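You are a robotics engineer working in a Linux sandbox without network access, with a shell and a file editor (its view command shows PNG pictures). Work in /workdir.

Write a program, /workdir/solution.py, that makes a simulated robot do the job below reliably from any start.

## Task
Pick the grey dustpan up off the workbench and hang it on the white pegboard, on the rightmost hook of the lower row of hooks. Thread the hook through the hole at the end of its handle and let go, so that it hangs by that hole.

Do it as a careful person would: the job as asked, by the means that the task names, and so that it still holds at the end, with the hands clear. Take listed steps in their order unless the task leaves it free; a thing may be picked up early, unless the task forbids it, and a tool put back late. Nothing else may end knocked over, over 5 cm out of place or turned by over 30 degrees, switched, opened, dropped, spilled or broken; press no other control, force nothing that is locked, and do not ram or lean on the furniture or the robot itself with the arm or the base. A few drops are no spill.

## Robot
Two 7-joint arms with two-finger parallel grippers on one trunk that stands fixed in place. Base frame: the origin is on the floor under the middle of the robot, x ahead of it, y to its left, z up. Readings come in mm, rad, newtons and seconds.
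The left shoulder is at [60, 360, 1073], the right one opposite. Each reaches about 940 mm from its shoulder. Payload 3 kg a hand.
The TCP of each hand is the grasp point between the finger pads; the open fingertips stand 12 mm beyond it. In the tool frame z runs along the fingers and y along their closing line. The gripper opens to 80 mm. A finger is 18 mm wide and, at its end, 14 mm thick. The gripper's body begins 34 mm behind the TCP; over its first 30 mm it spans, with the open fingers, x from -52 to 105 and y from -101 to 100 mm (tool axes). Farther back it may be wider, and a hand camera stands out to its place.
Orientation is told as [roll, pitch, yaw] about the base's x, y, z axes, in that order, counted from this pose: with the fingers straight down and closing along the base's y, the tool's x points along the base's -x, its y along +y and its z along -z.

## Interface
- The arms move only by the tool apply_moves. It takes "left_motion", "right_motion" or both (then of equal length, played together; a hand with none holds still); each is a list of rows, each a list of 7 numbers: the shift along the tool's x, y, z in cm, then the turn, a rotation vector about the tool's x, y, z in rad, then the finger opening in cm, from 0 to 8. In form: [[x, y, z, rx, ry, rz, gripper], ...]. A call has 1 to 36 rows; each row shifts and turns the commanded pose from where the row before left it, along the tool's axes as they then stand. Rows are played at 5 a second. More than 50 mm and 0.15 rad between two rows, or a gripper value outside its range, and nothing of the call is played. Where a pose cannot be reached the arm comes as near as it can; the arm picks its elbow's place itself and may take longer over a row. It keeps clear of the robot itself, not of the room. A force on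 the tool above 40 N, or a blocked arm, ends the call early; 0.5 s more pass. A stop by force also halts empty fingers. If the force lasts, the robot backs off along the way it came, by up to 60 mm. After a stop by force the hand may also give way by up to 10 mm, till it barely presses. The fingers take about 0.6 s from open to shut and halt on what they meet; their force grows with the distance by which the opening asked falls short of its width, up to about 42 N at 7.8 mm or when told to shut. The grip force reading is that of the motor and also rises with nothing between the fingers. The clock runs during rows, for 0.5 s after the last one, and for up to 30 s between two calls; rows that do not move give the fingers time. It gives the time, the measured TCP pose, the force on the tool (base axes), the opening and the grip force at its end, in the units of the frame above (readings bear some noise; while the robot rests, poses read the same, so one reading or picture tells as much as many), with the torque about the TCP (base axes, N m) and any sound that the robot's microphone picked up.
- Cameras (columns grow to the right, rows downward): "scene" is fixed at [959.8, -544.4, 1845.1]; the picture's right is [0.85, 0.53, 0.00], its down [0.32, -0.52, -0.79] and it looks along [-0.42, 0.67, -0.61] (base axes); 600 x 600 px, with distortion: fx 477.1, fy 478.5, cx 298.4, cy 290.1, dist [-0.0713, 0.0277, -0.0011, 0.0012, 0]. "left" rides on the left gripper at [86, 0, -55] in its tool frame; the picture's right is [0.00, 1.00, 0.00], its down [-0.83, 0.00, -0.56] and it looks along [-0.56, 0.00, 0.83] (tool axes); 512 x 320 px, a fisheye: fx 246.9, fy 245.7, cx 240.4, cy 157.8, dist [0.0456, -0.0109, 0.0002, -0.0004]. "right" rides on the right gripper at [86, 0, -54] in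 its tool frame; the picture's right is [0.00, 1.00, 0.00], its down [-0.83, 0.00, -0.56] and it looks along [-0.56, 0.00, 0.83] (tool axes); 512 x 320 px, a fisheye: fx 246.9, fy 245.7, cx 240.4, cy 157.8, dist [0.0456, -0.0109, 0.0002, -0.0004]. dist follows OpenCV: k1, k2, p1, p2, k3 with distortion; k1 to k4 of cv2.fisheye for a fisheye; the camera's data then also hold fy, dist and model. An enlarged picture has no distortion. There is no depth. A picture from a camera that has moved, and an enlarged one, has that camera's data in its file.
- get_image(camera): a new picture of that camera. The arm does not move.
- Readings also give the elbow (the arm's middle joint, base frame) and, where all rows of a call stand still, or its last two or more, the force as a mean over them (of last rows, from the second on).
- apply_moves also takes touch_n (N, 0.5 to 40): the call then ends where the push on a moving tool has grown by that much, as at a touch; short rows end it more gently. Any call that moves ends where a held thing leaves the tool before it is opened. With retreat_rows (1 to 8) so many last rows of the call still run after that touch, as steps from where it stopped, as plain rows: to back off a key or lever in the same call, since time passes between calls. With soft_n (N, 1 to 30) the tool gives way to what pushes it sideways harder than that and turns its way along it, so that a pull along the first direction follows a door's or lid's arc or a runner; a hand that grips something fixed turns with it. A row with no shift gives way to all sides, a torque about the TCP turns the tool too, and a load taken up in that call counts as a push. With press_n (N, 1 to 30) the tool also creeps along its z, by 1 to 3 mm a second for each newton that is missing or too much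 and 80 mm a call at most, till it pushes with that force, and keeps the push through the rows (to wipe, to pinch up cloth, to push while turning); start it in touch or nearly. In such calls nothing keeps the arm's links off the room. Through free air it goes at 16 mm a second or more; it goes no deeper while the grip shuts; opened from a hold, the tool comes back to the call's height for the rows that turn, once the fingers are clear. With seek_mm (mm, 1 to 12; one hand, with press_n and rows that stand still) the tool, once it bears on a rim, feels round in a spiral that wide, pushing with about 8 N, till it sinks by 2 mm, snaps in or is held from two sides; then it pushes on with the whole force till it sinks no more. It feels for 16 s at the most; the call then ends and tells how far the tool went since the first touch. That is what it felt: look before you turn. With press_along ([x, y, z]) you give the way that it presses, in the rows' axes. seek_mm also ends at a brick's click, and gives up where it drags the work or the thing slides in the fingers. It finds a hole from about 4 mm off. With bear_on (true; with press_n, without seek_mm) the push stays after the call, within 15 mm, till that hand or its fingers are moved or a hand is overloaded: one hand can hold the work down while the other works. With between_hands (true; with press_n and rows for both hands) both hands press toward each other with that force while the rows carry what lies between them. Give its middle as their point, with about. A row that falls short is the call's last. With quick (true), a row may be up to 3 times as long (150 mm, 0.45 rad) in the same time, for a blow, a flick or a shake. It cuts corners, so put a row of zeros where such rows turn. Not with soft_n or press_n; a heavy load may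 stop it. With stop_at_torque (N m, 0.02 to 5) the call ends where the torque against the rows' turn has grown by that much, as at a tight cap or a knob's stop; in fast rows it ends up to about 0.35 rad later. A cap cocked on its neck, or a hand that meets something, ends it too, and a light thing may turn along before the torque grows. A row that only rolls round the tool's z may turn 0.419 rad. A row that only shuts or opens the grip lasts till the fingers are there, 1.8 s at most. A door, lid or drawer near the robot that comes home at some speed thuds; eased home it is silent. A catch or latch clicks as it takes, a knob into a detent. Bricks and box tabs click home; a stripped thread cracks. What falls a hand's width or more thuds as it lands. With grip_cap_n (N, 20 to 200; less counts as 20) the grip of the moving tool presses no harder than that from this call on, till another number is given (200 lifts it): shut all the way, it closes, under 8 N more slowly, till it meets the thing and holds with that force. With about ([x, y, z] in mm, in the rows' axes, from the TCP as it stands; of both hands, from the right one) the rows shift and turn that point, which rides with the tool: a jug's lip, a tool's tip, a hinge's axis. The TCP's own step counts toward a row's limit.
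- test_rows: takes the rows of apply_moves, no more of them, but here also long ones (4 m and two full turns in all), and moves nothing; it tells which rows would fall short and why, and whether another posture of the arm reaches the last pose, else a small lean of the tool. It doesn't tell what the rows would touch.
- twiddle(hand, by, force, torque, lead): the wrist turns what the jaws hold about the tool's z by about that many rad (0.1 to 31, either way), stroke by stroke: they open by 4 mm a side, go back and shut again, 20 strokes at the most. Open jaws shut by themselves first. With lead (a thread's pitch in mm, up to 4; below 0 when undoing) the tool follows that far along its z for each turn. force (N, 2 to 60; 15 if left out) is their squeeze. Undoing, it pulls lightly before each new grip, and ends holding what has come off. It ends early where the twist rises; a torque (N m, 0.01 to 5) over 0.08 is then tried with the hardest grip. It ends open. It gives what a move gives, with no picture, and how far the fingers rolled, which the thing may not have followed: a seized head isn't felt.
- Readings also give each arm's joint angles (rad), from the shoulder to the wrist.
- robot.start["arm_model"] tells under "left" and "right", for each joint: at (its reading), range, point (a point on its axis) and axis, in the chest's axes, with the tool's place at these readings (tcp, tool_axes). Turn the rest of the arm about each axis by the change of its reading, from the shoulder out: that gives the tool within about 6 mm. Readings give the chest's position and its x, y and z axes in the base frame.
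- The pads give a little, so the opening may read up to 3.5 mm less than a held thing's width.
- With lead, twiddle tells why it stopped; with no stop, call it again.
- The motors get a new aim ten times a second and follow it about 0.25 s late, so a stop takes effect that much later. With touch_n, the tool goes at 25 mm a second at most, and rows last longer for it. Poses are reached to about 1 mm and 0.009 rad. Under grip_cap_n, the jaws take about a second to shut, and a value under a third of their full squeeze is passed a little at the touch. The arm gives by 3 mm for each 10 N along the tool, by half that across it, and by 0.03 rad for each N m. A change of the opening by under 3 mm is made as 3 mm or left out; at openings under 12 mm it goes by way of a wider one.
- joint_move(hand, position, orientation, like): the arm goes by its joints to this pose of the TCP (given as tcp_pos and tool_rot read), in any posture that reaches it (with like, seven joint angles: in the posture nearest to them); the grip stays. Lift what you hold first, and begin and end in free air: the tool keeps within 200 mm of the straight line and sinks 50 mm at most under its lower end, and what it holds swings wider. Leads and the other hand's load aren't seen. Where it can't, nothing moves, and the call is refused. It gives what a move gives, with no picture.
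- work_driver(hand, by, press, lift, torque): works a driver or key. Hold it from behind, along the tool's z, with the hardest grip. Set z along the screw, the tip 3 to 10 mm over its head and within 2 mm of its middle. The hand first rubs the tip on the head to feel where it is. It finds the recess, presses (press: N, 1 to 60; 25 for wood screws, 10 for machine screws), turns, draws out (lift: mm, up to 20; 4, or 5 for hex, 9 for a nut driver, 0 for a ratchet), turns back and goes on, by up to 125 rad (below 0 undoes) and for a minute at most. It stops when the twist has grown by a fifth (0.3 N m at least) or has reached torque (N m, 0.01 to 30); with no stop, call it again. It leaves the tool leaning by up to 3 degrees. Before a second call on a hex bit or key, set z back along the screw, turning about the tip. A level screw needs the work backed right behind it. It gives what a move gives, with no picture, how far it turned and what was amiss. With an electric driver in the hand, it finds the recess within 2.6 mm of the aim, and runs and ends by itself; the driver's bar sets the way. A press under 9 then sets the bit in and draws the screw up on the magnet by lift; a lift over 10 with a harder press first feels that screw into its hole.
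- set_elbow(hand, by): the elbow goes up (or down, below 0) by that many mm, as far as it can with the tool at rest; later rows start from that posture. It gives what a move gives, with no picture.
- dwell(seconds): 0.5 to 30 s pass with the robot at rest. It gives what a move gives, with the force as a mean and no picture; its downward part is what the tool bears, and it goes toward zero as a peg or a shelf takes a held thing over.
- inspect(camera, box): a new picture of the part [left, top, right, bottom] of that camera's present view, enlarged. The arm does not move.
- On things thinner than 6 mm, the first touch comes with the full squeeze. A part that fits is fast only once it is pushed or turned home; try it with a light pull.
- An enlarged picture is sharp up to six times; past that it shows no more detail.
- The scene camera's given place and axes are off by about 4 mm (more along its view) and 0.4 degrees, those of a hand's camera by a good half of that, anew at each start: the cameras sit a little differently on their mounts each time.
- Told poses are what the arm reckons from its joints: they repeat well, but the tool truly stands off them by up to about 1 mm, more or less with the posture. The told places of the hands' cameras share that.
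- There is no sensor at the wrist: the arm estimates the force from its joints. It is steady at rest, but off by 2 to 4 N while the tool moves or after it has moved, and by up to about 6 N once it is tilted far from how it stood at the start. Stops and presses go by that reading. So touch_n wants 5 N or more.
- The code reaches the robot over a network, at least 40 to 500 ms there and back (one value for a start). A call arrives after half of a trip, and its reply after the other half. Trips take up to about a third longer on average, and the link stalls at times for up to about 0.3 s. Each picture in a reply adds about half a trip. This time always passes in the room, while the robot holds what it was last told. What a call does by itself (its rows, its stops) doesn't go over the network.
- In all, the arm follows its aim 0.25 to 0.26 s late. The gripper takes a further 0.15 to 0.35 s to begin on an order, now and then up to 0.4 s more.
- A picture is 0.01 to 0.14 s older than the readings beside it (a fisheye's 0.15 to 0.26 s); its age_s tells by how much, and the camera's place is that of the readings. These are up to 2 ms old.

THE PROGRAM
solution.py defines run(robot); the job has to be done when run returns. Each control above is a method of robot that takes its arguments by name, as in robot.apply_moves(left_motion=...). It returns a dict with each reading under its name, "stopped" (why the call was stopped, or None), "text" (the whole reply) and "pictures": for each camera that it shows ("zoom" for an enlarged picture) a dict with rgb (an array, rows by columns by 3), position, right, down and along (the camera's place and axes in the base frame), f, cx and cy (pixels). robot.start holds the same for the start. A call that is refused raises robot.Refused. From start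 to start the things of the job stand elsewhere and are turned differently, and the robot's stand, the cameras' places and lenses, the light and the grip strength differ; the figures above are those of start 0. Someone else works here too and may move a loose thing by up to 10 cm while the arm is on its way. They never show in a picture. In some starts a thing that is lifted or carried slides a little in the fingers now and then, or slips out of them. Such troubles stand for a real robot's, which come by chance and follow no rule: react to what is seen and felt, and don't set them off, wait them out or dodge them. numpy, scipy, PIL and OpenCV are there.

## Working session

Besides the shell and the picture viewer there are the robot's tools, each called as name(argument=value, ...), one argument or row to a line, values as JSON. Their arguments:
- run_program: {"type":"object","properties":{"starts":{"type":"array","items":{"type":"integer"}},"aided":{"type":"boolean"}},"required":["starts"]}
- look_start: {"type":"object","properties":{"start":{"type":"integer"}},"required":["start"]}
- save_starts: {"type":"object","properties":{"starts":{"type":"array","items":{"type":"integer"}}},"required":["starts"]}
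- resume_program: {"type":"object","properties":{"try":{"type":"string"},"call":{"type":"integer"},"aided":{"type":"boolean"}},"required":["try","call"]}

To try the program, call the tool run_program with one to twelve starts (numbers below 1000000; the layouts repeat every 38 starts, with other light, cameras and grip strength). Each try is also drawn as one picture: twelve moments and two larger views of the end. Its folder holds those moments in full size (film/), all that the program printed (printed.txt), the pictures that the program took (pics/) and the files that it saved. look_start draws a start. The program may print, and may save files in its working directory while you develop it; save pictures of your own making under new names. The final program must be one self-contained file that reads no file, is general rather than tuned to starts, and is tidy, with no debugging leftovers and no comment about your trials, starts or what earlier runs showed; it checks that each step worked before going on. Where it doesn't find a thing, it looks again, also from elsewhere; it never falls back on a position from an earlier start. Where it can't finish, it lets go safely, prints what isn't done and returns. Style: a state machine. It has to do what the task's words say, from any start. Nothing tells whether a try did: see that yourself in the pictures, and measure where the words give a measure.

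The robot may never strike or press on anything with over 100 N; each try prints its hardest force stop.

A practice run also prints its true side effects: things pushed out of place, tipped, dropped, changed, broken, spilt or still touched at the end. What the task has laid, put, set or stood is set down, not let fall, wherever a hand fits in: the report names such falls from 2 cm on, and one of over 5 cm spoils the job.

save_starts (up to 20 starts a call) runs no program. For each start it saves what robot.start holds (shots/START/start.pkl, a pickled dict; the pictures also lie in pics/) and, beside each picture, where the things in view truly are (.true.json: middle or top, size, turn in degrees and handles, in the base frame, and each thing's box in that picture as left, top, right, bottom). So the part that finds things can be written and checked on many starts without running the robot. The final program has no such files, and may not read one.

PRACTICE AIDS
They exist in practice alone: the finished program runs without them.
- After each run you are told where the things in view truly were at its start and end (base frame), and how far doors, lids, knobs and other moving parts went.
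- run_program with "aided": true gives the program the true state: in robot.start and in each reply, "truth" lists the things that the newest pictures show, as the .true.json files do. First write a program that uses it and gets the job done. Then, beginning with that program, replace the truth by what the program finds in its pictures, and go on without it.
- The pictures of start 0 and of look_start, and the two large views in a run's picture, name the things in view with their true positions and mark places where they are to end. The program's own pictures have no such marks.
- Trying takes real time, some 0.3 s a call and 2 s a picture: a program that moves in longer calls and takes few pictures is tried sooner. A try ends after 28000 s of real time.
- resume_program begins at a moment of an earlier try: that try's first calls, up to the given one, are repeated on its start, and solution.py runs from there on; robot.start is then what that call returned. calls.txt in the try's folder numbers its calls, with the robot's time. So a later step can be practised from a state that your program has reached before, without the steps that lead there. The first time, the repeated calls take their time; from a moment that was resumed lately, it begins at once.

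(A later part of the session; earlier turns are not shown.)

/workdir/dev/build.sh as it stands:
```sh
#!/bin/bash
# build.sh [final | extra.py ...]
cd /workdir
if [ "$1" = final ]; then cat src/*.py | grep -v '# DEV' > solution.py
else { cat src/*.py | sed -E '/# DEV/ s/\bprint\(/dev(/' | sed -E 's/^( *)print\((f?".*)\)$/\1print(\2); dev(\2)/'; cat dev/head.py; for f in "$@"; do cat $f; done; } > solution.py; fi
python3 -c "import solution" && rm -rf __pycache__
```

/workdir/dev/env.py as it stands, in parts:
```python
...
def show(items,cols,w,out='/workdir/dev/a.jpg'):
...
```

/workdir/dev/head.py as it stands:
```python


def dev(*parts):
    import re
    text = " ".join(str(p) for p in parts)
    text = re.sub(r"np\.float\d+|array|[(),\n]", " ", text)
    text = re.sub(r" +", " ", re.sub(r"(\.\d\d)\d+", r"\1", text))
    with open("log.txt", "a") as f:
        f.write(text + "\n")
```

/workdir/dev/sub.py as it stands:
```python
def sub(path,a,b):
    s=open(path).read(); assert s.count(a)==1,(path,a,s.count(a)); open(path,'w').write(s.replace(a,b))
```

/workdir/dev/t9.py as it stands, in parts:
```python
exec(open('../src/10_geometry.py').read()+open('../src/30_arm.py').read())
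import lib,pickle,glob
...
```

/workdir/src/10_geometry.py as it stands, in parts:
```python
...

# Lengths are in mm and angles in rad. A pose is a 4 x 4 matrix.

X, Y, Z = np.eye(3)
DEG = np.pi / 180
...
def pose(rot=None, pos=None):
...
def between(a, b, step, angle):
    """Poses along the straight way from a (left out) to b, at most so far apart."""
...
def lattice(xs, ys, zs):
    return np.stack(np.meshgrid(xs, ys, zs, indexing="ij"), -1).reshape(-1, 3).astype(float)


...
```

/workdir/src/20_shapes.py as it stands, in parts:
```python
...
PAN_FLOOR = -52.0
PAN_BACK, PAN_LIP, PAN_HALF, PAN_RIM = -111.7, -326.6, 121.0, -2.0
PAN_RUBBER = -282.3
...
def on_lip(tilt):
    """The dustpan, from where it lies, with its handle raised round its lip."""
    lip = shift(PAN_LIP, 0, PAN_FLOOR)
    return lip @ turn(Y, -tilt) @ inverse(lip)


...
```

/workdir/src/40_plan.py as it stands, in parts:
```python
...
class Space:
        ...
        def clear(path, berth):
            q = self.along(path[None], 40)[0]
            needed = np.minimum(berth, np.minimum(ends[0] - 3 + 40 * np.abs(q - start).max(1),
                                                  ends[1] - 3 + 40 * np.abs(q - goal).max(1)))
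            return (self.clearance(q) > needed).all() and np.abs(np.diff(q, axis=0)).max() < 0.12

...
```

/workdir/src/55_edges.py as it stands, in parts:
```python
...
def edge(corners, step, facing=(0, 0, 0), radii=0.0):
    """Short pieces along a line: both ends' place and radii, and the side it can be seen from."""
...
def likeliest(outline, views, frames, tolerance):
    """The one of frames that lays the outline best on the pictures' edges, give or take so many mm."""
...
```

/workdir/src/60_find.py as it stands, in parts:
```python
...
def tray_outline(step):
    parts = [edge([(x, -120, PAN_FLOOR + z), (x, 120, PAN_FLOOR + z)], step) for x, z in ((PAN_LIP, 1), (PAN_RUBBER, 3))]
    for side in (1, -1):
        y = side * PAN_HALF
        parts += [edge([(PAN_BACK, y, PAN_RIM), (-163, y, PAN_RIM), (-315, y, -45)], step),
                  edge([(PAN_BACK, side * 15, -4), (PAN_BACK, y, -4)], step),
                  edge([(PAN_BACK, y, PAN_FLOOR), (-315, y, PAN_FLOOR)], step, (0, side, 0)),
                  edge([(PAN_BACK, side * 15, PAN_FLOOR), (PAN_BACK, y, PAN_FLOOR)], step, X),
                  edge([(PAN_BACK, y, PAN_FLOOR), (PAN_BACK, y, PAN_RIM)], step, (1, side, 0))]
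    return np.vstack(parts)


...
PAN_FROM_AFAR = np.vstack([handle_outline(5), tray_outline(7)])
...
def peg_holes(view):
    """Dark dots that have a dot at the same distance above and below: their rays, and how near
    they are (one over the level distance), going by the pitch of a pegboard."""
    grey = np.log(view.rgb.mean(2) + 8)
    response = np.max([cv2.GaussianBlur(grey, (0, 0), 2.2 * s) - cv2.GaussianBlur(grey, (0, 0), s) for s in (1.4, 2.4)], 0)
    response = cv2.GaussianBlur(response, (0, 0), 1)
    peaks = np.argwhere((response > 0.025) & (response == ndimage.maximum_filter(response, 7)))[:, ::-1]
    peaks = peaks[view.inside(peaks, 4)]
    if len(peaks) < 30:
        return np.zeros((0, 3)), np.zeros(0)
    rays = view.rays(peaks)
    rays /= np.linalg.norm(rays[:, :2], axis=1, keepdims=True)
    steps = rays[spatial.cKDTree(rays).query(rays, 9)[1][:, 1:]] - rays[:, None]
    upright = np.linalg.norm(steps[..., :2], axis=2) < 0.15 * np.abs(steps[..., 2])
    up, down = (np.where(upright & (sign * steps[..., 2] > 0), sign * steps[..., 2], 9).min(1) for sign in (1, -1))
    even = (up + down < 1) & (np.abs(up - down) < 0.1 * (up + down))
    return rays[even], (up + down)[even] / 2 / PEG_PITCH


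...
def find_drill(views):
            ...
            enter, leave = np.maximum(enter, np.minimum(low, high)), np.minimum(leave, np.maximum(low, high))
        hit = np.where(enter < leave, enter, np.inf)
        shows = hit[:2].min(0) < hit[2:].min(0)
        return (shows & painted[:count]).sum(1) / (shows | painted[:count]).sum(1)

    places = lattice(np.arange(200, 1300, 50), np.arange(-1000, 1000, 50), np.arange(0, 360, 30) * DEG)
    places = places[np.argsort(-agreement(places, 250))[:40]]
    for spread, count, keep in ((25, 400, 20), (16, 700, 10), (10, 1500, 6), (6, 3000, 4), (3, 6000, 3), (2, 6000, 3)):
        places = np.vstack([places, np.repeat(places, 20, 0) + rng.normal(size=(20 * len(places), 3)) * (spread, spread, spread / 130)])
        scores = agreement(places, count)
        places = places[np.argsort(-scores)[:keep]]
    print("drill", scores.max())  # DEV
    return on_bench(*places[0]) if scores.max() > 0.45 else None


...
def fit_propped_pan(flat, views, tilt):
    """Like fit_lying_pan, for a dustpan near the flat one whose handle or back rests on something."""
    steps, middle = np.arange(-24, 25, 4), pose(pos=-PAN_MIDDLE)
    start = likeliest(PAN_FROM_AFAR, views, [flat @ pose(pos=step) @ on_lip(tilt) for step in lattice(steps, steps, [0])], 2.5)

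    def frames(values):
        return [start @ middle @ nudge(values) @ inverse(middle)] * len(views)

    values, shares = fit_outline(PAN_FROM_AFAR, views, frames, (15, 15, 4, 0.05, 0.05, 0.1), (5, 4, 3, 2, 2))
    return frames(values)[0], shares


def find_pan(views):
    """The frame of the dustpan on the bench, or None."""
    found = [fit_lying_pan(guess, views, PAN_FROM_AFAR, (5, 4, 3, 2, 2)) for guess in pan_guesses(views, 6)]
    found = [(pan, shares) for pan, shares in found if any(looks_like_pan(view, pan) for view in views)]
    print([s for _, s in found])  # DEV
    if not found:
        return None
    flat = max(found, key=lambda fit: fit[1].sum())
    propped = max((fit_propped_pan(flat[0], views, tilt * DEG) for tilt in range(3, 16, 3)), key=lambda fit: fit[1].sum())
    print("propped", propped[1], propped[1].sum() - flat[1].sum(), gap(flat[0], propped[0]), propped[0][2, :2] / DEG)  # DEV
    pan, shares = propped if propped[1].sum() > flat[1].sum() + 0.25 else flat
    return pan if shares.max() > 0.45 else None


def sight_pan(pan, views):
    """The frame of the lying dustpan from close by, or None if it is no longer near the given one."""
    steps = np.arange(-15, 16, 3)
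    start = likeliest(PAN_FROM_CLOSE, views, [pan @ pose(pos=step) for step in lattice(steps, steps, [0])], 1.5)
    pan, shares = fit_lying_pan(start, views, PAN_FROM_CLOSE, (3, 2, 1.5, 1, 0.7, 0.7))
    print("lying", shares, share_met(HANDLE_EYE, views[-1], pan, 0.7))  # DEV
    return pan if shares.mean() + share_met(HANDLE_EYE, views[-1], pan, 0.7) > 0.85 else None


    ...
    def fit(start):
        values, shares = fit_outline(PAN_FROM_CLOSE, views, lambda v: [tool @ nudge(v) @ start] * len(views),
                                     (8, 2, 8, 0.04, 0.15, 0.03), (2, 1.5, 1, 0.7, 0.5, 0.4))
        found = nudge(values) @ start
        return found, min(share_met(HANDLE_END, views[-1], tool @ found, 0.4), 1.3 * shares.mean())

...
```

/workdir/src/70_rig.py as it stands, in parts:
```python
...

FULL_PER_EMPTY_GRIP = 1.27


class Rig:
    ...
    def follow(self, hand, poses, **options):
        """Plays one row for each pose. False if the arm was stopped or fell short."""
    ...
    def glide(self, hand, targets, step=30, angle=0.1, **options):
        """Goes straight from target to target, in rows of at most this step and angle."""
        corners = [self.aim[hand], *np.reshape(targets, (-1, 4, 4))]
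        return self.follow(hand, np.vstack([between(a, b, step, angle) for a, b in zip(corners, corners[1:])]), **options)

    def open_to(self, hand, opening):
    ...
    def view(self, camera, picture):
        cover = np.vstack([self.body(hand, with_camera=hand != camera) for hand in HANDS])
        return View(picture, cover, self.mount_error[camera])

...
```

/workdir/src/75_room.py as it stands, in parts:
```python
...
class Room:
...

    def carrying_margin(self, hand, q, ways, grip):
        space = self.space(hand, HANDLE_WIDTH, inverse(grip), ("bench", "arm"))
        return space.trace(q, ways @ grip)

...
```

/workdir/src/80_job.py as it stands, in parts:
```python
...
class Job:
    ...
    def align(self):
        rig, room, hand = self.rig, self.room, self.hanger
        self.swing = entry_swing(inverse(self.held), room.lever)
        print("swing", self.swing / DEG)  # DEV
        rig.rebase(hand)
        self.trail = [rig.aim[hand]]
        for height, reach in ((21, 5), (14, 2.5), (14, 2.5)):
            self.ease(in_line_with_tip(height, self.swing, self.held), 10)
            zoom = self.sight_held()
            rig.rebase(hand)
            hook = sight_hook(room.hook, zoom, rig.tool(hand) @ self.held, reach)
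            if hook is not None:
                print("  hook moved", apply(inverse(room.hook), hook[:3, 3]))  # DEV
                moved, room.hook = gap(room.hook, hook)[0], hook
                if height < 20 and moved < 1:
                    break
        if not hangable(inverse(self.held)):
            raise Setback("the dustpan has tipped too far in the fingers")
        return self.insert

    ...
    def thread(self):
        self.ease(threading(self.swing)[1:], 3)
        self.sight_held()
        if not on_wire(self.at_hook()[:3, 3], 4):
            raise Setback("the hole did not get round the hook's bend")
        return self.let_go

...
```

```bash
cd /workdir && cp -r src /tmp/src_backup && python3 - <<'E'
import sys,re; sys.path.insert(0,'dev')
from sub import sub
s=open('src/10_geometry.py').read()
open('src/10_geometry.py','w').write('''"""Hangs the grey dustpan by the hole in its handle on the rightmost hook of the pegboard's lower row.

The job is a state machine (class Job):

    survey -> seek_board -> get_ready -> choose_hook -> measure_hook
           -> plan -> reach -> grasp -> lift -> carry
           -> align -> insert -> thread -> let_go -> check -> finish

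A dustpan that lies badly for the hanging hand is first slid to a better place (slide). After a setback the
robot looks again (seek_pan), lets go and draws back (recover), backs off the hook (back_out) or lays the
dustpan down (put_back). If a state keeps failing, it lays the dustpan down and says so (give_up).

Things are found by fitting their outlines to the pictures. Only their shapes are built in, not their places.
Lengths are in mm and angles in rad. A pose is a 4 x 4 matrix.
"""

'''+s.replace('# Lengths are in mm and angles in rad. A pose is a 4 x 4 matrix.\n\n',''))
F='src/60_find.py'
sub(F,'''    parts = [edge([(x, -120, PAN_FLOOR + z), (x, 120, PAN_FLOOR + z)], step) for x, z in ((PAN_LIP, 1), (PAN_RUBBER, 3))]
''','''    parts = [edge([(x, -120, PAN_FLOOR + z), (x, 120, PAN_FLOOR + z)], step)
             for x, z in ((PAN_LIP, 1), (PAN_RUBBER, 3))]
''')
sub(F,'''    response = np.max([cv2.GaussianBlur(grey, (0, 0), 2.2 * s) - cv2.GaussianBlur(grey, (0, 0), s) for s in (1.4, 2.4)], 0)
''','''    response = np.max([cv2.GaussianBlur(grey, (0, 0), 2.2 * size) - cv2.GaussianBlur(grey, (0, 0), size)
                       for size in (1.4, 2.4)], 0)
''')
sub(F,'''        places = np.vstack([places, np.repeat(places, 20, 0) + rng.normal(size=(20 * len(places), 3)) * (spread, spread, spread / 130)])
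''','''        jitter = rng.normal(size=(20 * len(places), 3)) * (spread, spread, spread / 130)
        places = np.vstack([places, np.repeat(places, 20, 0) + jitter])
''')
sub(F,'''    start = likeliest(PAN_FROM_AFAR, views, [flat @ pose(pos=step) @ on_lip(tilt) for step in lattice(steps, steps, [0])], 2.5)
''','''    guesses = [flat @ pose(pos=step) @ on_lip(tilt) for step in lattice(steps, steps, [0])]
    start = likeliest(PAN_FROM_AFAR, views, guesses, 2.5)
''')
sub(F,'''    propped = max((fit_propped_pan(flat[0], views, tilt * DEG) for tilt in range(3, 16, 3)), key=lambda fit: fit[1].sum())
''','''    propped = max((fit_propped_pan(flat[0], views, tilt * DEG) for tilt in range(3, 16, 3)),
                  key=lambda fit: fit[1].sum())
''')
sub('src/70_rig.py','''        return self.follow(hand, np.vstack([between(a, b, step, angle) for a, b in zip(corners, corners[1:])]), **options)
''','''        poses = np.vstack([between(a, b, step, angle) for a, b in zip(corners, corners[1:])])
        return self.follow(hand, poses, **options)
''')
sub('src/70_rig.py','''FULL_PER_EMPTY_GRIP = 1.27
''','''# The fingers' force on a handle, as a multiple of their force when shut on nothing.
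FULL_PER_EMPTY_GRIP = 1.27
''')
def doc(path,name,text):
    s=open(path).read(); m=list(re.finditer(r'^( *)def '+name+r'\(.*\):\n',s,re.M)); assert len(m)==1,(name,len(m)); m=m[0]
    open(path,'w').write(s[:m.end()]+m.group(1)+'    """'+text+'"""\n'+s[m.end():])
J='src/80_job.py'
for n,t in dict(
 after_setback='The state to go on with when this one has not worked.',
 study_bench='Finds the drill that the arms must keep clear of, and the dustpan. False if that is not in view.',
 survey='Looks for the things on the bench in the first pictures.',
 seek_board='Turns a hand\'s camera up and finds the pegboard.',
 get_ready='Chooses the hand nearer to the board, clears the other and feels how hard the fingers grip.',
 choose_hook='Looks at the whole board from the front and picks the rightmost hook of the lower row.',
 measure_hook='Fixes the hook\'s place from three close views.',
 seek_pan='Looks for the dustpan anew, and from another lookout each time that it does not show.',
 plan='Chooses how to take the dustpan, or how to slide it first.',
 reach='Brings the hand over the handle and makes sure that the dustpan is still there.',
 grasp='Feels down to the handle and shuts the fingers on it.',
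 slide='Slides the dustpan on the bench to where the hanging hand can take it.',
 lift='Raises the dustpan and looks how it sits in the fingers.',
 carry='Takes the dustpan to just before the hook.',
 align='Lines the hole up with the hook\'s tip, looking at the tip through the hole.',
 insert='Lowers the hole over the tip.',
 thread='Swings the dustpan down round the bend, until the hole is on the level part of the wire.',
 let_go='Opens the fingers and draws the hand away.',
 check='Looks whether the dustpan hangs by its hole, from other sides too if need be.',
 finish='Takes the hand well clear.',
 recover='Opens the empty hand and raises it.',
 back_out='Goes back off the hook the way it came. Every third time it lays the dustpan down to grip it anew.',
 put_back='Lays the dustpan down where it was taken from.',
 give_up='Sets down what is held, and says what is not done.').items(): doc(J,n,t)
doc('src/70_rig.py','note','Keeps the reading, and notices when the dustpan has left the fingers.')
doc('src/75_room.py','entry_swing','How far the dustpan hangs down from being square to the tip as the tip enters the hole.')
doc('src/75_room.py','carrying_margin','The last postures and the margins of taking the held dustpan through these poses over the bench.')
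doc('src/20_shapes.py','threading','Poses of the dustpan in the hook frame that take its hole from the tip round the bend.')
doc('src/20_shapes.py','lean_of','How far the tool leans toward the tray in this grip.')
doc('src/55_edges.py','share_met','The share of the outline that lies within reach of the picture\'s edges.')
doc('src/55_edges.py','doubled','Unit vectors at twice the angle, which are the same for both senses of a direction.')
doc('src/40_plan.py','margin','The least room left at the joints\' stops and round the arm, for each row of q.')
doc('src/10_geometry.py','balls','Rows of centre and radius.')
doc('src/10_geometry.py','lattice','Every point with one of these x, y and z.')
E
dev/build.sh final && awk 'length>120{print NR": "length": "$0}' solution.py; grep -n -B3 -A1 "^# -----" solution.py | grep -v "^--$" | awk -F'[-:]' '{print}' | head -80; sed -n '/^class Job/,$p' solution.py | head -120
```

```text
29-HANDS = ("left", "right")
30-
31-
32:# ------------------------------------------------------------------ geometry
33-
108-    return nearest
109-
110-
111:# ------------------------------------------------------------------ shapes of the things
112-
230-    """Whether a place in the hook frame lies on the level part of the right prong."""
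231-    return 2 < hole[1] < HOOK_OUT and np.linalg.norm(np.cross(hole, unit(ROOT))) < within
232-
233:# ------------------------------------------------------------------ the arms
234-
330-        return centres, np.r_[self.balls[:, 3], in_tool[:, 3]], tool
331-
332-
333:# ------------------------------------------------------------------ planning
334-
475-                + 20 * np.maximum(0.2 - self.arm.slack(q), 0))
476-
477-
478:# ------------------------------------------------------------------ pictures
479-
565-    return pose(np.array([right, np.cross(along, right), along]).T, place) @ inverse(HAND_EYE)
566-
567-
568:# ------------------------------------------------------------------ fitting outlines to pictures
569-
716-    return pose(Rotation.from_rotvec(values[3:6]).as_matrix() if len(values) > 3 else None, values[:3])
717-
718-
719:# ------------------------------------------------------------------ outlines of the things
720-
765-HOOK_OUTLINE = hook_outline()
766-
767-
768:# ------------------------------------------------------------------ finding the pegboard and its hooks
769-
881-    return hook @ shift(*values[:3]) @ turn(Z, values[3]), nudge(values[4:10])
882-
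883-
884:# ------------------------------------------------------------------ finding what stands on the bench
885-
957-    return bench, ndimage.binary_opening(bench & ~covered & ~wood.any(0), np.ones((4, 4)))
958-
959-
960:# ------------------------------------------------------------------ finding the dustpan
961-
1102-    return frames(values)[0] if shares[0] > 0.2 else None
1103-
1104-
1105:# ------------------------------------------------------------------ the robot
1106-
1248-        return [self.enlarge(hand, (left, 5, left + 205, 210)) for left in (0, 145, 290)]
1249-
1250-
1251:# ------------------------------------------------------------------ choosing grips and ways
1252-
1483-        return best
1484-
1485-
1486:# ------------------------------------------------------------------ the job
1487-
class Job:
    """The state machine. Each state does one step, checks it and returns the next state."""

    def __init__(self, robot):
        self.rig = Rig(robot)
        self.room = Room(self.rig)
        self.visits = Counter()
        self.hanger = self.pick = self.held = self.swing = None
        self.trail = []
        self.misses = 0
        self.trouble = ""

    def run(self):
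        state = self.survey
        while state:
            self.visits[state] += 1
            if self.visits[state] > MOST_VISITS:
                state = self.give_up
            try:
                state = state()
            except Setback as setback:
                self.trouble = str(setback)
                print(f"{state.__name__}: {setback}")
                state = self.after_setback(state, setback)

    def after_setback(self, state, setback):
        """The state to go on with when this one has not worked."""
        if isinstance(setback, Dropped):
            return self.let_go if self.trail else self.recover
        if self.rig.holder:
            return self.back_out if self.trail else self.put_back
        return {self.measure_hook: self.choose_hook, self.plan: self.seek_pan, self.reach: self.seek_pan,
                self.grasp: self.recover}.get(state, state)

    def nth(self, state, choices):
        """Another of the choices for each visit to a state."""
        return choices[(self.visits[state] - 1) % len(choices)]

    # -------------------------------------------------------------- shared steps

    def travel(self, hand, target, goals=None):
        """Takes the empty hand through free air to the target, in one of the goal postures if any are given."""
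        rig = self.rig
        space = self.room.space(hand, rig.width(hand))
        choices = space.best_postures(target, rig.joints(hand)) if goals is None else goals
        for _ in range(3):
            if rig.swing(hand, self.route(space, hand, choices), target):
                return
            if goals is None and gap(rig.tool(hand), target)[0] < 5:
                return
        raise Setback(f"the {hand} arm was stopped on its way")

    def route(self, space, hand, goals):
        for goal in goals[:3]:
            path = space.route(self.rig.joints(hand), goal)
            if path is not None:
                return path
        raise Setback(f"the {hand} arm found no free way")

    def transport(self, target, goals):
        """Carries the dustpan through free air, leg by leg. False if it shifted in the fingers on the way."""
        rig, hand, held = self.rig, self.hanger, self.held
        space = self.room.space(hand, rig.width(hand), held)
        postures = space.along(self.route(space, hand, goals)[None], 6)[0, 1:]
        poses = np.array([*space.arm.tools(postures[:-1]), target])
        for leg in np.array_split(np.arange(len(poses)), 4):
            if not rig.convey(hand, postures[leg], poses[leg]):
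                return False
            self.sight_held()
            distance, angle = gap(held, self.held)
            if distance > 8 or angle > 5 * DEG:
                return False
        return True

    def park(self, hand):
        if gap(self.rig.aim[hand], PARKING[hand])[0] > 20:
            self.travel(hand, PARKING[hand])

    def study_bench(self, views):
        """Finds the drill that the arms must keep clear of, and the dustpan. False if that is not in view."""
        room = self.room
        if room.drill is None:
            room.drill = find_drill(views)
        pan = find_pan(views)
        if pan is not None:
            room.pan = pan
            room.bench_views.extend(views)
        return pan is not None

    def study_board(self, views):
        """Finds the board with its lower right corner, and gives its size."""
        found = find_board(views)
        if found is None:
            raise Setback("the pegboard is not in view")
        board, *size = found
        past_edges = apply(board, [(70, 0, 150), (-100, 0, -50)])
        if not np.any([view.shows(past_edges) for view in views], 0).all():
            raise Setback("the pegboard's lower right corner is not in view")
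        self.room.board = board
        return size

    def sight_lying(self, hand):
        """Looks at the handle from close by, and gives how far the dustpan is from where it was."""
        room = self.room
        pan = sight_pan(room.pan, self.rig.close_up(hand, apply(room.pan, ROUND_THE_HANDLE)))
        if pan is None:
            raise Setback("the dustpan is no longer where it was")
        self.rig.rebase(hand)
        moved, room.pan = gap(room.pan, pan), pan
        return moved

    def sight_held(self):
        """Looks how the dustpan sits in the fingers, and gives the enlarged picture."""
        rig, hand = self.rig, self.hanger
        for _ in range(3):
            views = rig.close_up(hand, apply(rig.tool(hand) @ self.held, ROUND_THE_HOLE))
            held = fit_held_pan(self.held, rig.tool(hand), views)
            if held is not None:
                moved, self.held = gap(self.held, held)[0], held
                if moved < 8:
```

```bash
cd /workdir && python3 - <<'E'
s=open('src/30_arm.py').read()
print(repr(s[:30])); open('src/30_arm.py','w').write('\n\n'+s.lstrip('\n'))
E
dev/build.sh
```

```text
'\n# ---------------------------'
```

run_program(
  starts=[74,112,150,62,100,46,84,55,93,64,66,70],
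)

```text
start 74: the program ran to its end; ended at 180 s after 124 calls; force stops 0; side effects: none; picture: runs/035_start74/film.png
truly, at the start (base frame, mm): dustpan middle [311.0, -347.0, 912.0], turned 114.0 degrees; bottom right pegboard hook top [819.0, -69.0, 1403.0], turned -90.0 degrees; borer switch middle [450.0, -478.0, 1200.0], turned to -12.0 degrees (shut -12.0, open 12.0); borer feed lever middle [463.0, -583.0, 1298.0], turned to -0.0 degrees (shut 0.0, open 80.0)
truly, at the end (base frame, mm): dustpan middle [797.0, -92.0, 1243.0], turned -156.0 degrees; bottom right pegboard hook top [819.0, -69.0, 1403.0], turned -90.0 degrees; borer feed lever middle [463.0, -583.0, 1298.0], turned to -0.0 degrees (shut 0.0, open 80.0); borer switch middle [450.0, -478.0, 1200.0], turned to -12.0 degrees (shut -12.0, open 12.0); borer spindle middle [500.0, -500.0, 1110.0], slid to -0.0 (shut 0.0, open 55.0); forty millimetre screws drawer middle [315.0, 814.0, 1286.0], slid to 0.0 (shut 0.0, open 125.0)
truly, parts that move: borer switch turns from -12 (shut) to 12 (open) degrees: -12 at the start, -12 to -12 on the way, -12 at the end; borer feed lever turns from 0 (shut) to 80 (open) degrees: -0 at the start, -0 to -0 on the way, -0 at the end; first aid cabinet door turns from 0 (shut) to 105 (open) degrees: 0 at the start, 0 to 0 on the way, 0 at the end; forty millimetre screws drawer slides from 0 (shut) to 125 (open) mm: 0 at the start, 0 to 0 on the way, 0 at the end; borer spindle slides from 0 (shut) to 55 (open) mm: -0 at the start, -0 to -0 on the way, -0 at the end
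reach: the right arm found no free way
Done: the dustpan hangs by its hole on the rightmost hook of the lower row.

start 112: the program ran to its end; ended at 285 s after 123 calls; force stops 0; side effects: none; picture: runs/035_start112/film.png
truly, at the start (base frame, mm): dustpan middle [311.0, -347.0, 912.0], turned 114.0 degrees; bottom right pegboard hook top [819.0, -69.0, 1403.0], turned -90.0 degrees; borer switch middle [450.0, -478.0, 1200.0], turned to -12.0 degrees (shut -12.0, open 12.0)
truly, at the end (base frame, mm): dustpan middle [365.0, -317.0, 912.0], turned 90.0 degrees; bottom right pegboard hook top [819.0, -69.0, 1403.0], turned -90.0 degrees; borer spindle middle [500.0, -500.0, 1110.0], slid to -0.0 (shut 0.0, open 55.0); borer switch middle [450.0, -478.0, 1200.0], turned to -12.0 degrees (shut -12.0, open 12.0); door offcut middle [489.0, -730.0, 907.0], turned -86.0 degrees; door offcut middle [489.0, -730.0, 889.0], turned -90.0 degrees; borer feed lever middle [463.0, -583.0, 1298.0], turned to -0.0 degrees (shut 0.0, open 80.0); forty millimetre screws drawer middle [315.0, 814.0, 1286.0], slid to 0.0 (shut 0.0, open 125.0)
truly, parts that move: borer switch turns from -12 (shut) to 12 (open) degrees: -12 at the start, -12 to -12 on the way, -12 at the end; forty millimetre screws drawer slides from 0 (shut) to 125 (open) mm: 0 at the start, 0 to 0 on the way, 0 at the end; borer spindle slides from 0 (shut) to 55 (open) mm: -0 at the start, -0 to -0 on the way, -0 at the end; borer feed lever turns from 0 (shut) to 80 (open) degrees: -0 at the start, -0 to -0 on the way, -0 at the end
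reach: the right arm found no free way
reach: the right arm found no free way
reach: the right arm found no free way
reach: the right arm found no free way
reach: the right arm found no free way
reach: the right arm found no free way
reach: the right arm found no free way
reach: the right arm found no free way
reach: the right arm found no free way
reach: the right arm found no free way
reach: the right arm found no free way
Not done: the dustpan is not hung on its hook, as the right arm found no free way.

start 150: the program ran to its end; ended at 168 s after 119 calls; force stops 0; side effects: none; picture: runs/035_start150/film.png
truly, at the start (base frame, mm): dustpan middle [311.0, -347.0, 912.0], turned 114.0 degrees; bottom right pegboard hook top [819.0, -68.0, 1403.0], turned -90.0 degrees; borer switch middle [450.0, -478.0, 1200.0], turned to -12.0 degrees (shut -12.0, open 12.0)
truly, at the end (base frame, mm): dustpan middle [797.0, -92.0, 1244.0], turned -155.0 degrees; bottom right pegboard hook top [819.0, -68.0, 1403.0], turned -90.0 degrees; borer feed lever middle [463.0, -583.0, 1298.0], turned to -0.0 degrees (shut 0.0, open 80.0); borer switch middle [450.0, -478.0, 1200.0], turned to -12.0 degrees (shut -12.0, open 12.0); borer spindle middle [500.0, -500.0, 1110.0], slid to -0.0 (shut 0.0, open 55.0)
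truly, parts that move: borer switch turns from -12 (shut) to 12 (open) degrees: -12 at the start, -12 to -12 on the way, -12 at the end; first aid cabinet door turns from 0 (shut) to 105 (open) degrees: 0 at the start, 0 to 0 on the way, 0 at the end; forty millimetre screws drawer slides from 0 (shut) to 125 (open) mm: 0 at the start, 0 to 0 on the way, 0 at the end; borer spindle slides from 0 (shut) to 55 (open) mm: -0 at the start, -0 to -0 on the way, -0 at the end; borer feed lever turns from 0 (shut) to 80 (open) degrees: -0 at the start, -0 to -0 on the way, -0 at the end
Done: the dustpan hangs by its hole on the rightmost hook of the lower row.

start 62: the program ran to its end; ended at 181 s after 136 calls; force stops 0; side effects: none; picture: runs/035_start62/film.png
truly, at the start (base frame, mm): dustpan middle [566.0, 19.0, 912.0], turned -126.0 degrees; bottom right pegboard hook top [698.0, 602.0, 1403.0], turned -45.0 degrees; borer feed lever middle [810.0, -14.0, 1298.0], turned to -0.0 degrees (shut 0.0, open 80.0)
truly, at the end (base frame, mm): dustpan middle [701.0, 571.0, 1243.0], turned -110.0 degrees; bottom right pegboard hook top [698.0, 602.0, 1403.0], turned -45.0 degrees
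truly, parts that move: borer feed lever turns from 0 (shut) to 80 (open) degrees: -0 at the start, -0 to -0 on the way, -0 at the end; borer switch turns from -12 (shut) to 12 (open) degrees: -12 at the start, -12 to -12 on the way, -12 at the end; borer spindle slides from 0 (shut) to 55 (open) mm: -0 at the start, -0 to -0 on the way, -0 at the end
Done: the dustpan hangs by its hole on the rightmost hook of the lower row.

start 100: the program ran to its end; ended at 234 s after 132 calls; force stops 0; side effects: none; picture: runs/035_start100/film.png
truly, at the start (base frame, mm): dustpan middle [566.0, 19.0, 912.0], turned -126.0 degrees; bottom right pegboard hook top [698.0, 602.0, 1403.0], turned -45.0 degrees; borer feed lever middle [810.0, -14.0, 1298.0], turned to -0.0 degrees (shut 0.0, open 80.0)
truly, at the end (base frame, mm): dustpan middle [700.0, 569.0, 1244.0], turned -108.0 degrees; bottom right pegboard hook top [698.0, 602.0, 1403.0], turned -45.0 degrees
truly, parts that move: borer feed lever turns from 0 (shut) to 80 (open) degrees: -0 at the start, -0 to -0 on the way, -0 at the end; borer switch turns from -12 (shut) to 12 (open) degrees: -12 at the start, -12 to -12 on the way, -12 at the end; borer spindle slides from 0 (shut) to 55 (open) mm: -0 at the start, -0 to -0 on the way, -0 at the end
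Done: the dustpan hangs by its hole on the rightmost hook of the lower row.

start 46: the program ran to its end; ended at 201 s after 143 calls; force stops 0; side effects: none; picture: runs/035_start46/film.png
truly, at the start (base frame, mm): dustpan middle [275.0, -419.0, 912.0], turned 83.0 degrees; bottom right pegboard hook top [819.0, -168.0, 1403.0], turned -90.0 degrees; borer switch middle [450.0, -578.0, 1200.0], turned to -12.0 degrees (shut -12.0, open 12.0); borer feed lever middle [463.0, -683.0, 1298.0], turned to -0.0 degrees (shut 0.0, open 80.0)
truly, at the end (base frame, mm): dustpan middle [798.0, -192.0, 1243.0], turned -154.0 degrees; bottom right pegboard hook top [819.0, -168.0, 1403.0], turned -90.0 degrees; borer switch middle [450.0, -578.0, 1200.0], turned to -12.0 degrees (shut -12.0, open 12.0); borer feed lever middle [463.0, -683.0, 1298.0], turned to -0.0 degrees (shut 0.0, open 80.0); first aid cabinet door middle [201.0, 656.0, 1650.0], turned to 0.0 degrees (shut 0.0, open 105.0); forty millimetre screws drawer middle [315.0, 715.0, 1286.0], slid to 0.0 (shut 0.0, open 125.0); thirty millimetre wood screw middle [219.0, 699.0, 1277.0], turned 115.0 degrees; thirty millimetre wood screw middle [229.0, 708.0, 1277.0], turned -69.0 degrees; fifty millimetre screws drawer middle [430.0, 715.0, 1286.0], slid to 0.0 (shut 0.0, open 125.0); thirty millimetre screws drawer middle [200.0, 715.0, 1286.0], slid to 0.0 (shut 0.0, open 125.0); nuts drawer middle [315.0, 715.0, 1224.0], slid to 0.0 (shut 0.0, open 125.0); wing nuts drawer middle [430.0, 715.0, 1224.0], slid to 0.0 (shut 0.0, open 125.0); joining bolts drawer middle [200.0, 715.0, 1224.0], slid to -0.0 (shut 0.0, open 125.0); borer spindle middle [500.0, -600.0, 1110.0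], slid to -0.0 (shut 0.0, open 55.0); plinth clips drawer middle [315.0, 715.0, 1162.0], slid to -0.0 (shut 0.0, open 125.0); twenty-five millimetre screws drawer middle [85.0, 715.0, 1286.0], slid to -0.0 (shut 0.0, open 125.0)
truly, parts that move: borer switch turns from -12 (shut) to 12 (open) degrees: -12 at the start, -12 to -12 on the way, -12 at the end; borer feed lever turns from 0 (shut) to 80 (open) degrees: -0 at the start, -0 to -0 on the way, -0 at the end; first aid cabinet door turns from 0 (shut) to 105 (open) degrees: 0 at the start, 0 to 0 on the way, 0 at the end; forty millimetre screws drawer slides from 0 (shut) to 125 (open) mm: 0 at the start, 0 to 0 on the way, 0 at the end; fifty millimetre screws drawer slides from 0 (shut) to 125 (open) mm: 0 at the start, 0 to 0 on the way, 0 at the end; thirty millimetre screws drawer slides from 0 (shut) to 125 (open) mm: 0 at the start, 0 to 0 on the way, 0 at the end; nuts drawer slides from 0 (shut) to 125 (open) mm: 0 at the start, 0 to 0 on the way, 0 at the end; wing nuts drawer slides from 0 (shut) to 125 (open) mm: 0 at the start, 0 to 0 on the way, 0 at the end
Done: the dustpan hangs by its hole on the rightmost hook of the lower row.

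start 84: the program ran to its end; ended at 192 s after 138 calls; force stops 0; side effects: none; picture: runs/035_start84/film.png
truly, at the start (base frame, mm): dustpan middle [275.0, -419.0, 912.0], turned 83.0 degrees; bottom right pegboard hook top [819.0, -168.0, 1403.0], turned -90.0 degrees; borer switch middle [450.0, -578.0, 1200.0], turned to -12.0 degrees (shut -12.0, open 12.0); borer feed lever middle [463.0, -683.0, 1298.0], turned to -0.0 degrees (shut 0.0, open 80.0)
truly, at the end (base frame, mm): dustpan middle [797.0, -192.0, 1244.0], turned -156.0 degrees; bottom right pegboard hook top [819.0, -168.0, 1403.0], turned -90.0 degrees; borer switch middle [450.0, -578.0, 1200.0], turned to -12.0 degrees (shut -12.0, open 12.0); borer feed lever middle [463.0, -683.0, 1298.0], turned to -0.0 degrees (shut 0.0, open 80.0); first aid cabinet door middle [201.0, 656.0, 1650.0], turned to 0.0 degrees (shut 0.0, open 105.0); forty millimetre screws drawer middle [315.0, 715.0, 1286.0], slid to 0.0 (shut 0.0, open 125.0); thirty millimetre wood screw middle [219.0, 699.0, 1277.0], turned 115.0 degrees; thirty millimetre wood screw middle [229.0, 708.0, 1277.0], turned -69.0 degrees; fifty millimetre screws drawer middle [430.0, 715.0, 1286.0], slid to 0.0 (shut 0.0, open 125.0); thirty millimetre screws drawer middle [200.0, 715.0, 1286.0], slid to 0.0 (shut 0.0, open 125.0); nuts drawer middle [315.0, 715.0, 1224.0], slid to 0.0 (shut 0.0, open 125.0); wing nuts drawer middle [430.0, 715.0, 1224.0], slid to 0.0 (shut 0.0, open 125.0); joining bolts drawer middle [200.0, 715.0, 1224.0], slid to -0.0 (shut 0.0, open 125.0); borer spindle middle [500.0, -600.0, 1110.0], slid to -0.0 (shut 0.0, open 55.0); plinth clips drawer middle [315.0, 715.0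, 1162.0], slid to -0.0 (shut 0.0, open 125.0); twenty-five millimetre screws drawer middle [85.0, 715.0, 1286.0], slid to -0.0 (shut 0.0, open 125.0)
truly, parts that move: borer switch turns from -12 (shut) to 12 (open) degrees: -12 at the start, -12 to -12 on the way, -12 at the end; borer feed lever turns from 0 (shut) to 80 (open) degrees: -0 at the start, -0 to -0 on the way, -0 at the end; first aid cabinet door turns from 0 (shut) to 105 (open) degrees: 0 at the start, 0 to 0 on the way, 0 at the end; forty millimetre screws drawer slides from 0 (shut) to 125 (open) mm: 0 at the start, 0 to 0 on the way, 0 at the end; fifty millimetre screws drawer slides from 0 (shut) to 125 (open) mm: 0 at the start, 0 to 0 on the way, 0 at the end; nuts drawer slides from 0 (shut) to 125 (open) mm: 0 at the start, 0 to 0 on the way, 0 at the end; wing nuts drawer slides from 0 (shut) to 125 (open) mm: 0 at the start, 0 to 0 on the way, 0 at the end; plinth clips drawer slides from 0 (shut) to 125 (open) mm: -0 at the start, -0 to -0 on the way, -0 at the end
Done: the dustpan hangs by its hole on the rightmost hook of the lower row.

start 55: the program ran to its end; ended at 212 s after 107 calls; force stops 0; side effects: none; picture: runs/035_start55/film.png
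truly, at the start (base frame, mm): dustpan middle [339.0, -386.0, 912.0], turned 113.0 degrees; bottom right pegboard hook top [869.0, -118.0, 1403.0], turned -90.0 degrees; borer switch middle [500.0, -528.0, 1200.0], turned to -12.0 degrees (shut -12.0, open 12.0); borer feed lever middle [513.0, -633.0, 1298.0], turned to -0.0 degrees (shut 0.0, open 80.0)
truly, at the end (base frame, mm): dustpan middle [339.0, -386.0, 912.0], turned 113.0 degrees; bottom right pegboard hook top [869.0, -118.0, 1403.0], turned -90.0 degrees; cloth tape reel middle [877.0, 80.0, 1232.0], turned -90.0 degrees; first aid cabinet door middle [251.0, 706.0, 1650.0], turned to 0.0 degrees (shut 0.0, open 105.0); forty millimetre wood screw middle [375.0, 745.0, 1278.0], turned 93.0 degrees; thirty millimetre wood screw middle [269.0, 749.0, 1277.0], turned 115.0 degrees; thirty millimetre wood screw middle [279.0, 758.0, 1277.0], turned -69.0 degrees; forty millimetre screws drawer middle [365.0, 765.0, 1286.0], slid to 0.0 (shut 0.0, open 125.0); thirty millimetre screws drawer middle [250.0, 765.0, 1286.0], slid to 0.0 (shut 0.0, open 125.0); hex nut middle [369.0, 747.0, 1214.0], turned 133.0 degrees; forty millimetre wood screw middle [401.0, 782.0, 1278.0], turned -78.0 degrees; fifty millimetre screws drawer middle [480.0, 765.0, 1286.0], slid to 0.0 (shut 0.0, open 125.0); nuts drawer middle [365.0, 765.0, 1224.0], slid to 0.0 (shut 0.0, open 125.0); joining bolts drawer middle [250.0, 765.0, 1224.0], slid to -0.0 (shut 0.0, open 125.0); plinth clip middle [352.0, 722.0, 1156.0], turned 10.0 degrees; joining bolt middle [241.0, 762.0, 1217.0], turned -130.0 degrees
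truly, parts that move: borer switch turns from -12 (shut) to 12 (open) degrees: -12 at the start, -12 to -12 on the way, -12 at the end; borer feed lever turns from 0 (shut) to 80 (open) degrees: -0 at the start, -0 to -0 on the way, -0 at the end; first aid cabinet door turns from 0 (shut) to 105 (open) degrees: 0 at the start, 0 to 0 on the way, 0 at the end; forty millimetre screws drawer slides from 0 (shut) to 125 (open) mm: 0 at the start, 0 to 0 on the way, 0 at the end; fifty millimetre screws drawer slides from 0 (shut) to 125 (open) mm: 0 at the start, 0 to 0 on the way, 0 at the end; nuts drawer slides from 0 (shut) to 125 (open) mm: 0 at the start, 0 to 0 on the way, 0 at the end; borer spindle slides from 0 (shut) to 55 (open) mm: -0 at the start, -0 to -0 on the way, -0 at the end; thirty millimetre screws drawer slides from 0 (shut) to 125 (open) mm: 0 at the start, 0 to 0 on the way, 0 at the end
reach: the right arm found no free way
reach: the right arm found no free way
reach: the right arm found no free way
reach: the right arm found no free way
reach: the right arm found no free way
reach: the right arm found no free way
reach: the right arm found no free way
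reach: the right arm found no free way
reach: the right arm found no free way
reach: the right arm found no free way
reach: the right arm found no free way
reach: the right arm found no free way
Not done: the dustpan is not hung on its hook, as the right arm found no free way.

start 93: the program ran to its end; ended at 169 s after 117 calls; force stops 0; side effects: none; picture: runs/035_start93/film.png
truly, at the start (base frame, mm): dustpan middle [339.0, -386.0, 912.0], turned 113.0 degrees; bottom right pegboard hook top [869.0, -118.0, 1403.0], turned -90.0 degrees; borer switch middle [500.0, -528.0, 1200.0], turned to -12.0 degrees (shut -12.0, open 12.0)
truly, at the end (base frame, mm): dustpan middle [847.0, -142.0, 1244.0], turned -155.0 degrees; bottom right pegboard hook top [869.0, -118.0, 1403.0], turned -90.0 degrees; borer feed lever middle [513.0, -633.0, 1298.0], turned to -0.0 degrees (shut 0.0, open 80.0); borer switch middle [500.0, -528.0, 1200.0], turned to -12.0 degrees (shut -12.0, open 12.0); borer spindle middle [550.0, -550.0, 1110.0], slid to -0.0 (shut 0.0, open 55.0); fifty millimetre screws drawer middle [480.0, 765.0, 1286.0], slid to 0.0 (shut 0.0, open 125.0); nuts drawer middle [365.0, 765.0, 1224.0], slid to 0.0 (shut 0.0, open 125.0)
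truly, parts that move: borer switch turns from -12 (shut) to 12 (open) degrees: -12 at the start, -12 to -12 on the way, -12 at the end; first aid cabinet door turns from 0 (shut) to 105 (open) degrees: 0 at the start, 0 to 0 on the way, 0 at the end; forty millimetre screws drawer slides from 0 (shut) to 125 (open) mm: 0 at the start, 0 to 0 on the way, 0 at the end; fifty millimetre screws drawer slides from 0 (shut) to 125 (open) mm: 0 at the start, 0 to 0 on the way, 0 at the end; nuts drawer slides from 0 (shut) to 125 (open) mm: 0 at the start, 0 to 0 on the way, 0 at the end; borer feed lever turns from 0 (shut) to 80 (open) degrees: -0 at the start, -0 to -0 on the way, -0 at the end; borer spindle slides from 0 (shut) to 55 (open) mm: -0 at the start, -0 to -0 on the way, -0 at the end
Done: the dustpan hangs by its hole on the rightmost hook of the lower row.

start 64: the program ran to its end; ended at 214 s after 131 calls; force stops 0; side effects: none; picture: runs/035_start64/film.png
truly, at the start (base frame, mm): dustpan middle [517.0, -362.0, 912.0], turned 44.0 degrees; bottom right pegboard hook top [627.0, 389.0, 1403.0], turned -45.0 degrees; cloth tape reel middle [493.0, 535.0, 1232.0], turned -45.0 degrees; borer switch middle [656.0, -161.0, 1200.0], turned to -12.0 degrees (shut -12.0, open 12.0)
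truly, at the end (base frame, mm): dustpan middle [630.0, 358.0, 1243.0], turned -108.0 degrees; bottom right pegboard hook top [627.0, 389.0, 1403.0], turned -45.0 degrees; cloth tape reel middle [493.0, 535.0, 1232.0], turned -45.0 degrees; cork block middle [394.0, 634.0, 1223.0], turned -38.0 degrees; masking tape reel middle [302.0, 726.0, 1226.0], turned -45.0 degrees
truly, parts that move: borer switch turns from -12 (shut) to 12 (open) degrees: -12 at the start, -12 to -12 on the way, -12 at the end; borer feed lever turns from 0 (shut) to 80 (open) degrees: -0 at the start, -0 to -0 on the way, -0 at the end; borer spindle slides from 0 (shut) to 55 (open) mm: -0 at the start, -0 to -0 on the way, -0 at the end
Done: the dustpan hangs by its hole on the rightmost hook of the lower row.

start 66: the program ran to its end; ended at 180 s after 124 calls; force stops 0; side effects: none; picture: runs/035_start66/film.png
truly, at the start (base frame, mm): dustpan middle [337.0, -291.0, 912.0], turned 176.0 degrees; bottom right pegboard hook top [819.0, -68.0, 1403.0], turned -90.0 degrees; borer switch middle [450.0, -478.0, 1200.0], turned to -12.0 degrees (shut -12.0, open 12.0); borer feed lever middle [463.0, -583.0, 1298.0], turned to -0.0 degrees (shut 0.0, open 80.0)
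truly, at the end (base frame, mm): dustpan middle [798.0, -92.0, 1244.0], turned -155.0 degrees; bottom right pegboard hook top [819.0, -68.0, 1403.0], turned -90.0 degrees; borer feed lever middle [463.0, -583.0, 1298.0], turned to -0.0 degrees (shut 0.0, open 80.0); borer switch middle [450.0, -478.0, 1200.0], turned to -12.0 degrees (shut -12.0, open 12.0); borer spindle middle [500.0, -500.0, 1110.0], slid to -0.0 (shut 0.0, open 55.0)
truly, parts that move: borer switch turns from -12 (shut) to 12 (open) degrees: -12 at the start, -12 to -12 on the way, -12 at the end; borer feed lever turns from 0 (shut) to 80 (open) degrees: -0 at the start, -0 to -0 on the way, -0 at the end; first aid cabinet door turns from 0 (shut) to 105 (open) degrees: 0 at the start, 0 to 0 on the way, 0 at the end; forty millimetre screws drawer slides from 0 (shut) to 125 (open) mm: 0 at the start, 0 to 0 on the way, 0 at the end; borer spindle slides from 0 (shut) to 55 (open) mm: -0 at the start, -0 to -0 on the way, -0 at the end
Done: the dustpan hangs by its hole on the rightmost hook of the lower row.

start 70: the program ran to its end; ended at 183 s after 115 calls; force stops 0; side effects: none; picture: runs/035_start70/film.png
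truly, at the start (base frame, mm): dustpan middle [532.0, 56.0, 913.0], turned -153.0 degrees; bottom right pegboard hook top [698.0, 602.0, 1403.0], turned -45.0 degrees; borer feed lever middle [810.0, -14.0, 1298.0], turned to -0.0 degrees (shut 0.0, open 80.0)
truly, at the end (base frame, mm): dustpan middle [702.0, 570.0, 1243.0], turned -104.0 degrees; bottom right pegboard hook top [698.0, 602.0, 1403.0], turned -45.0 degrees
truly, parts that move: borer feed lever turns from 0 (shut) to 80 (open) degrees: -0 at the start, -0 to -0 on the way, -0 at the end; borer switch turns from -12 (shut) to 12 (open) degrees: -12 at the start, -12 to -12 on the way, -12 at the end; borer spindle slides from 0 (shut) to 55 (open) mm: -0 at the start, -0 to -0 on the way, -0 at the end
Done: the dustpan hangs by its hole on the rightmost hook of the lower row.
```

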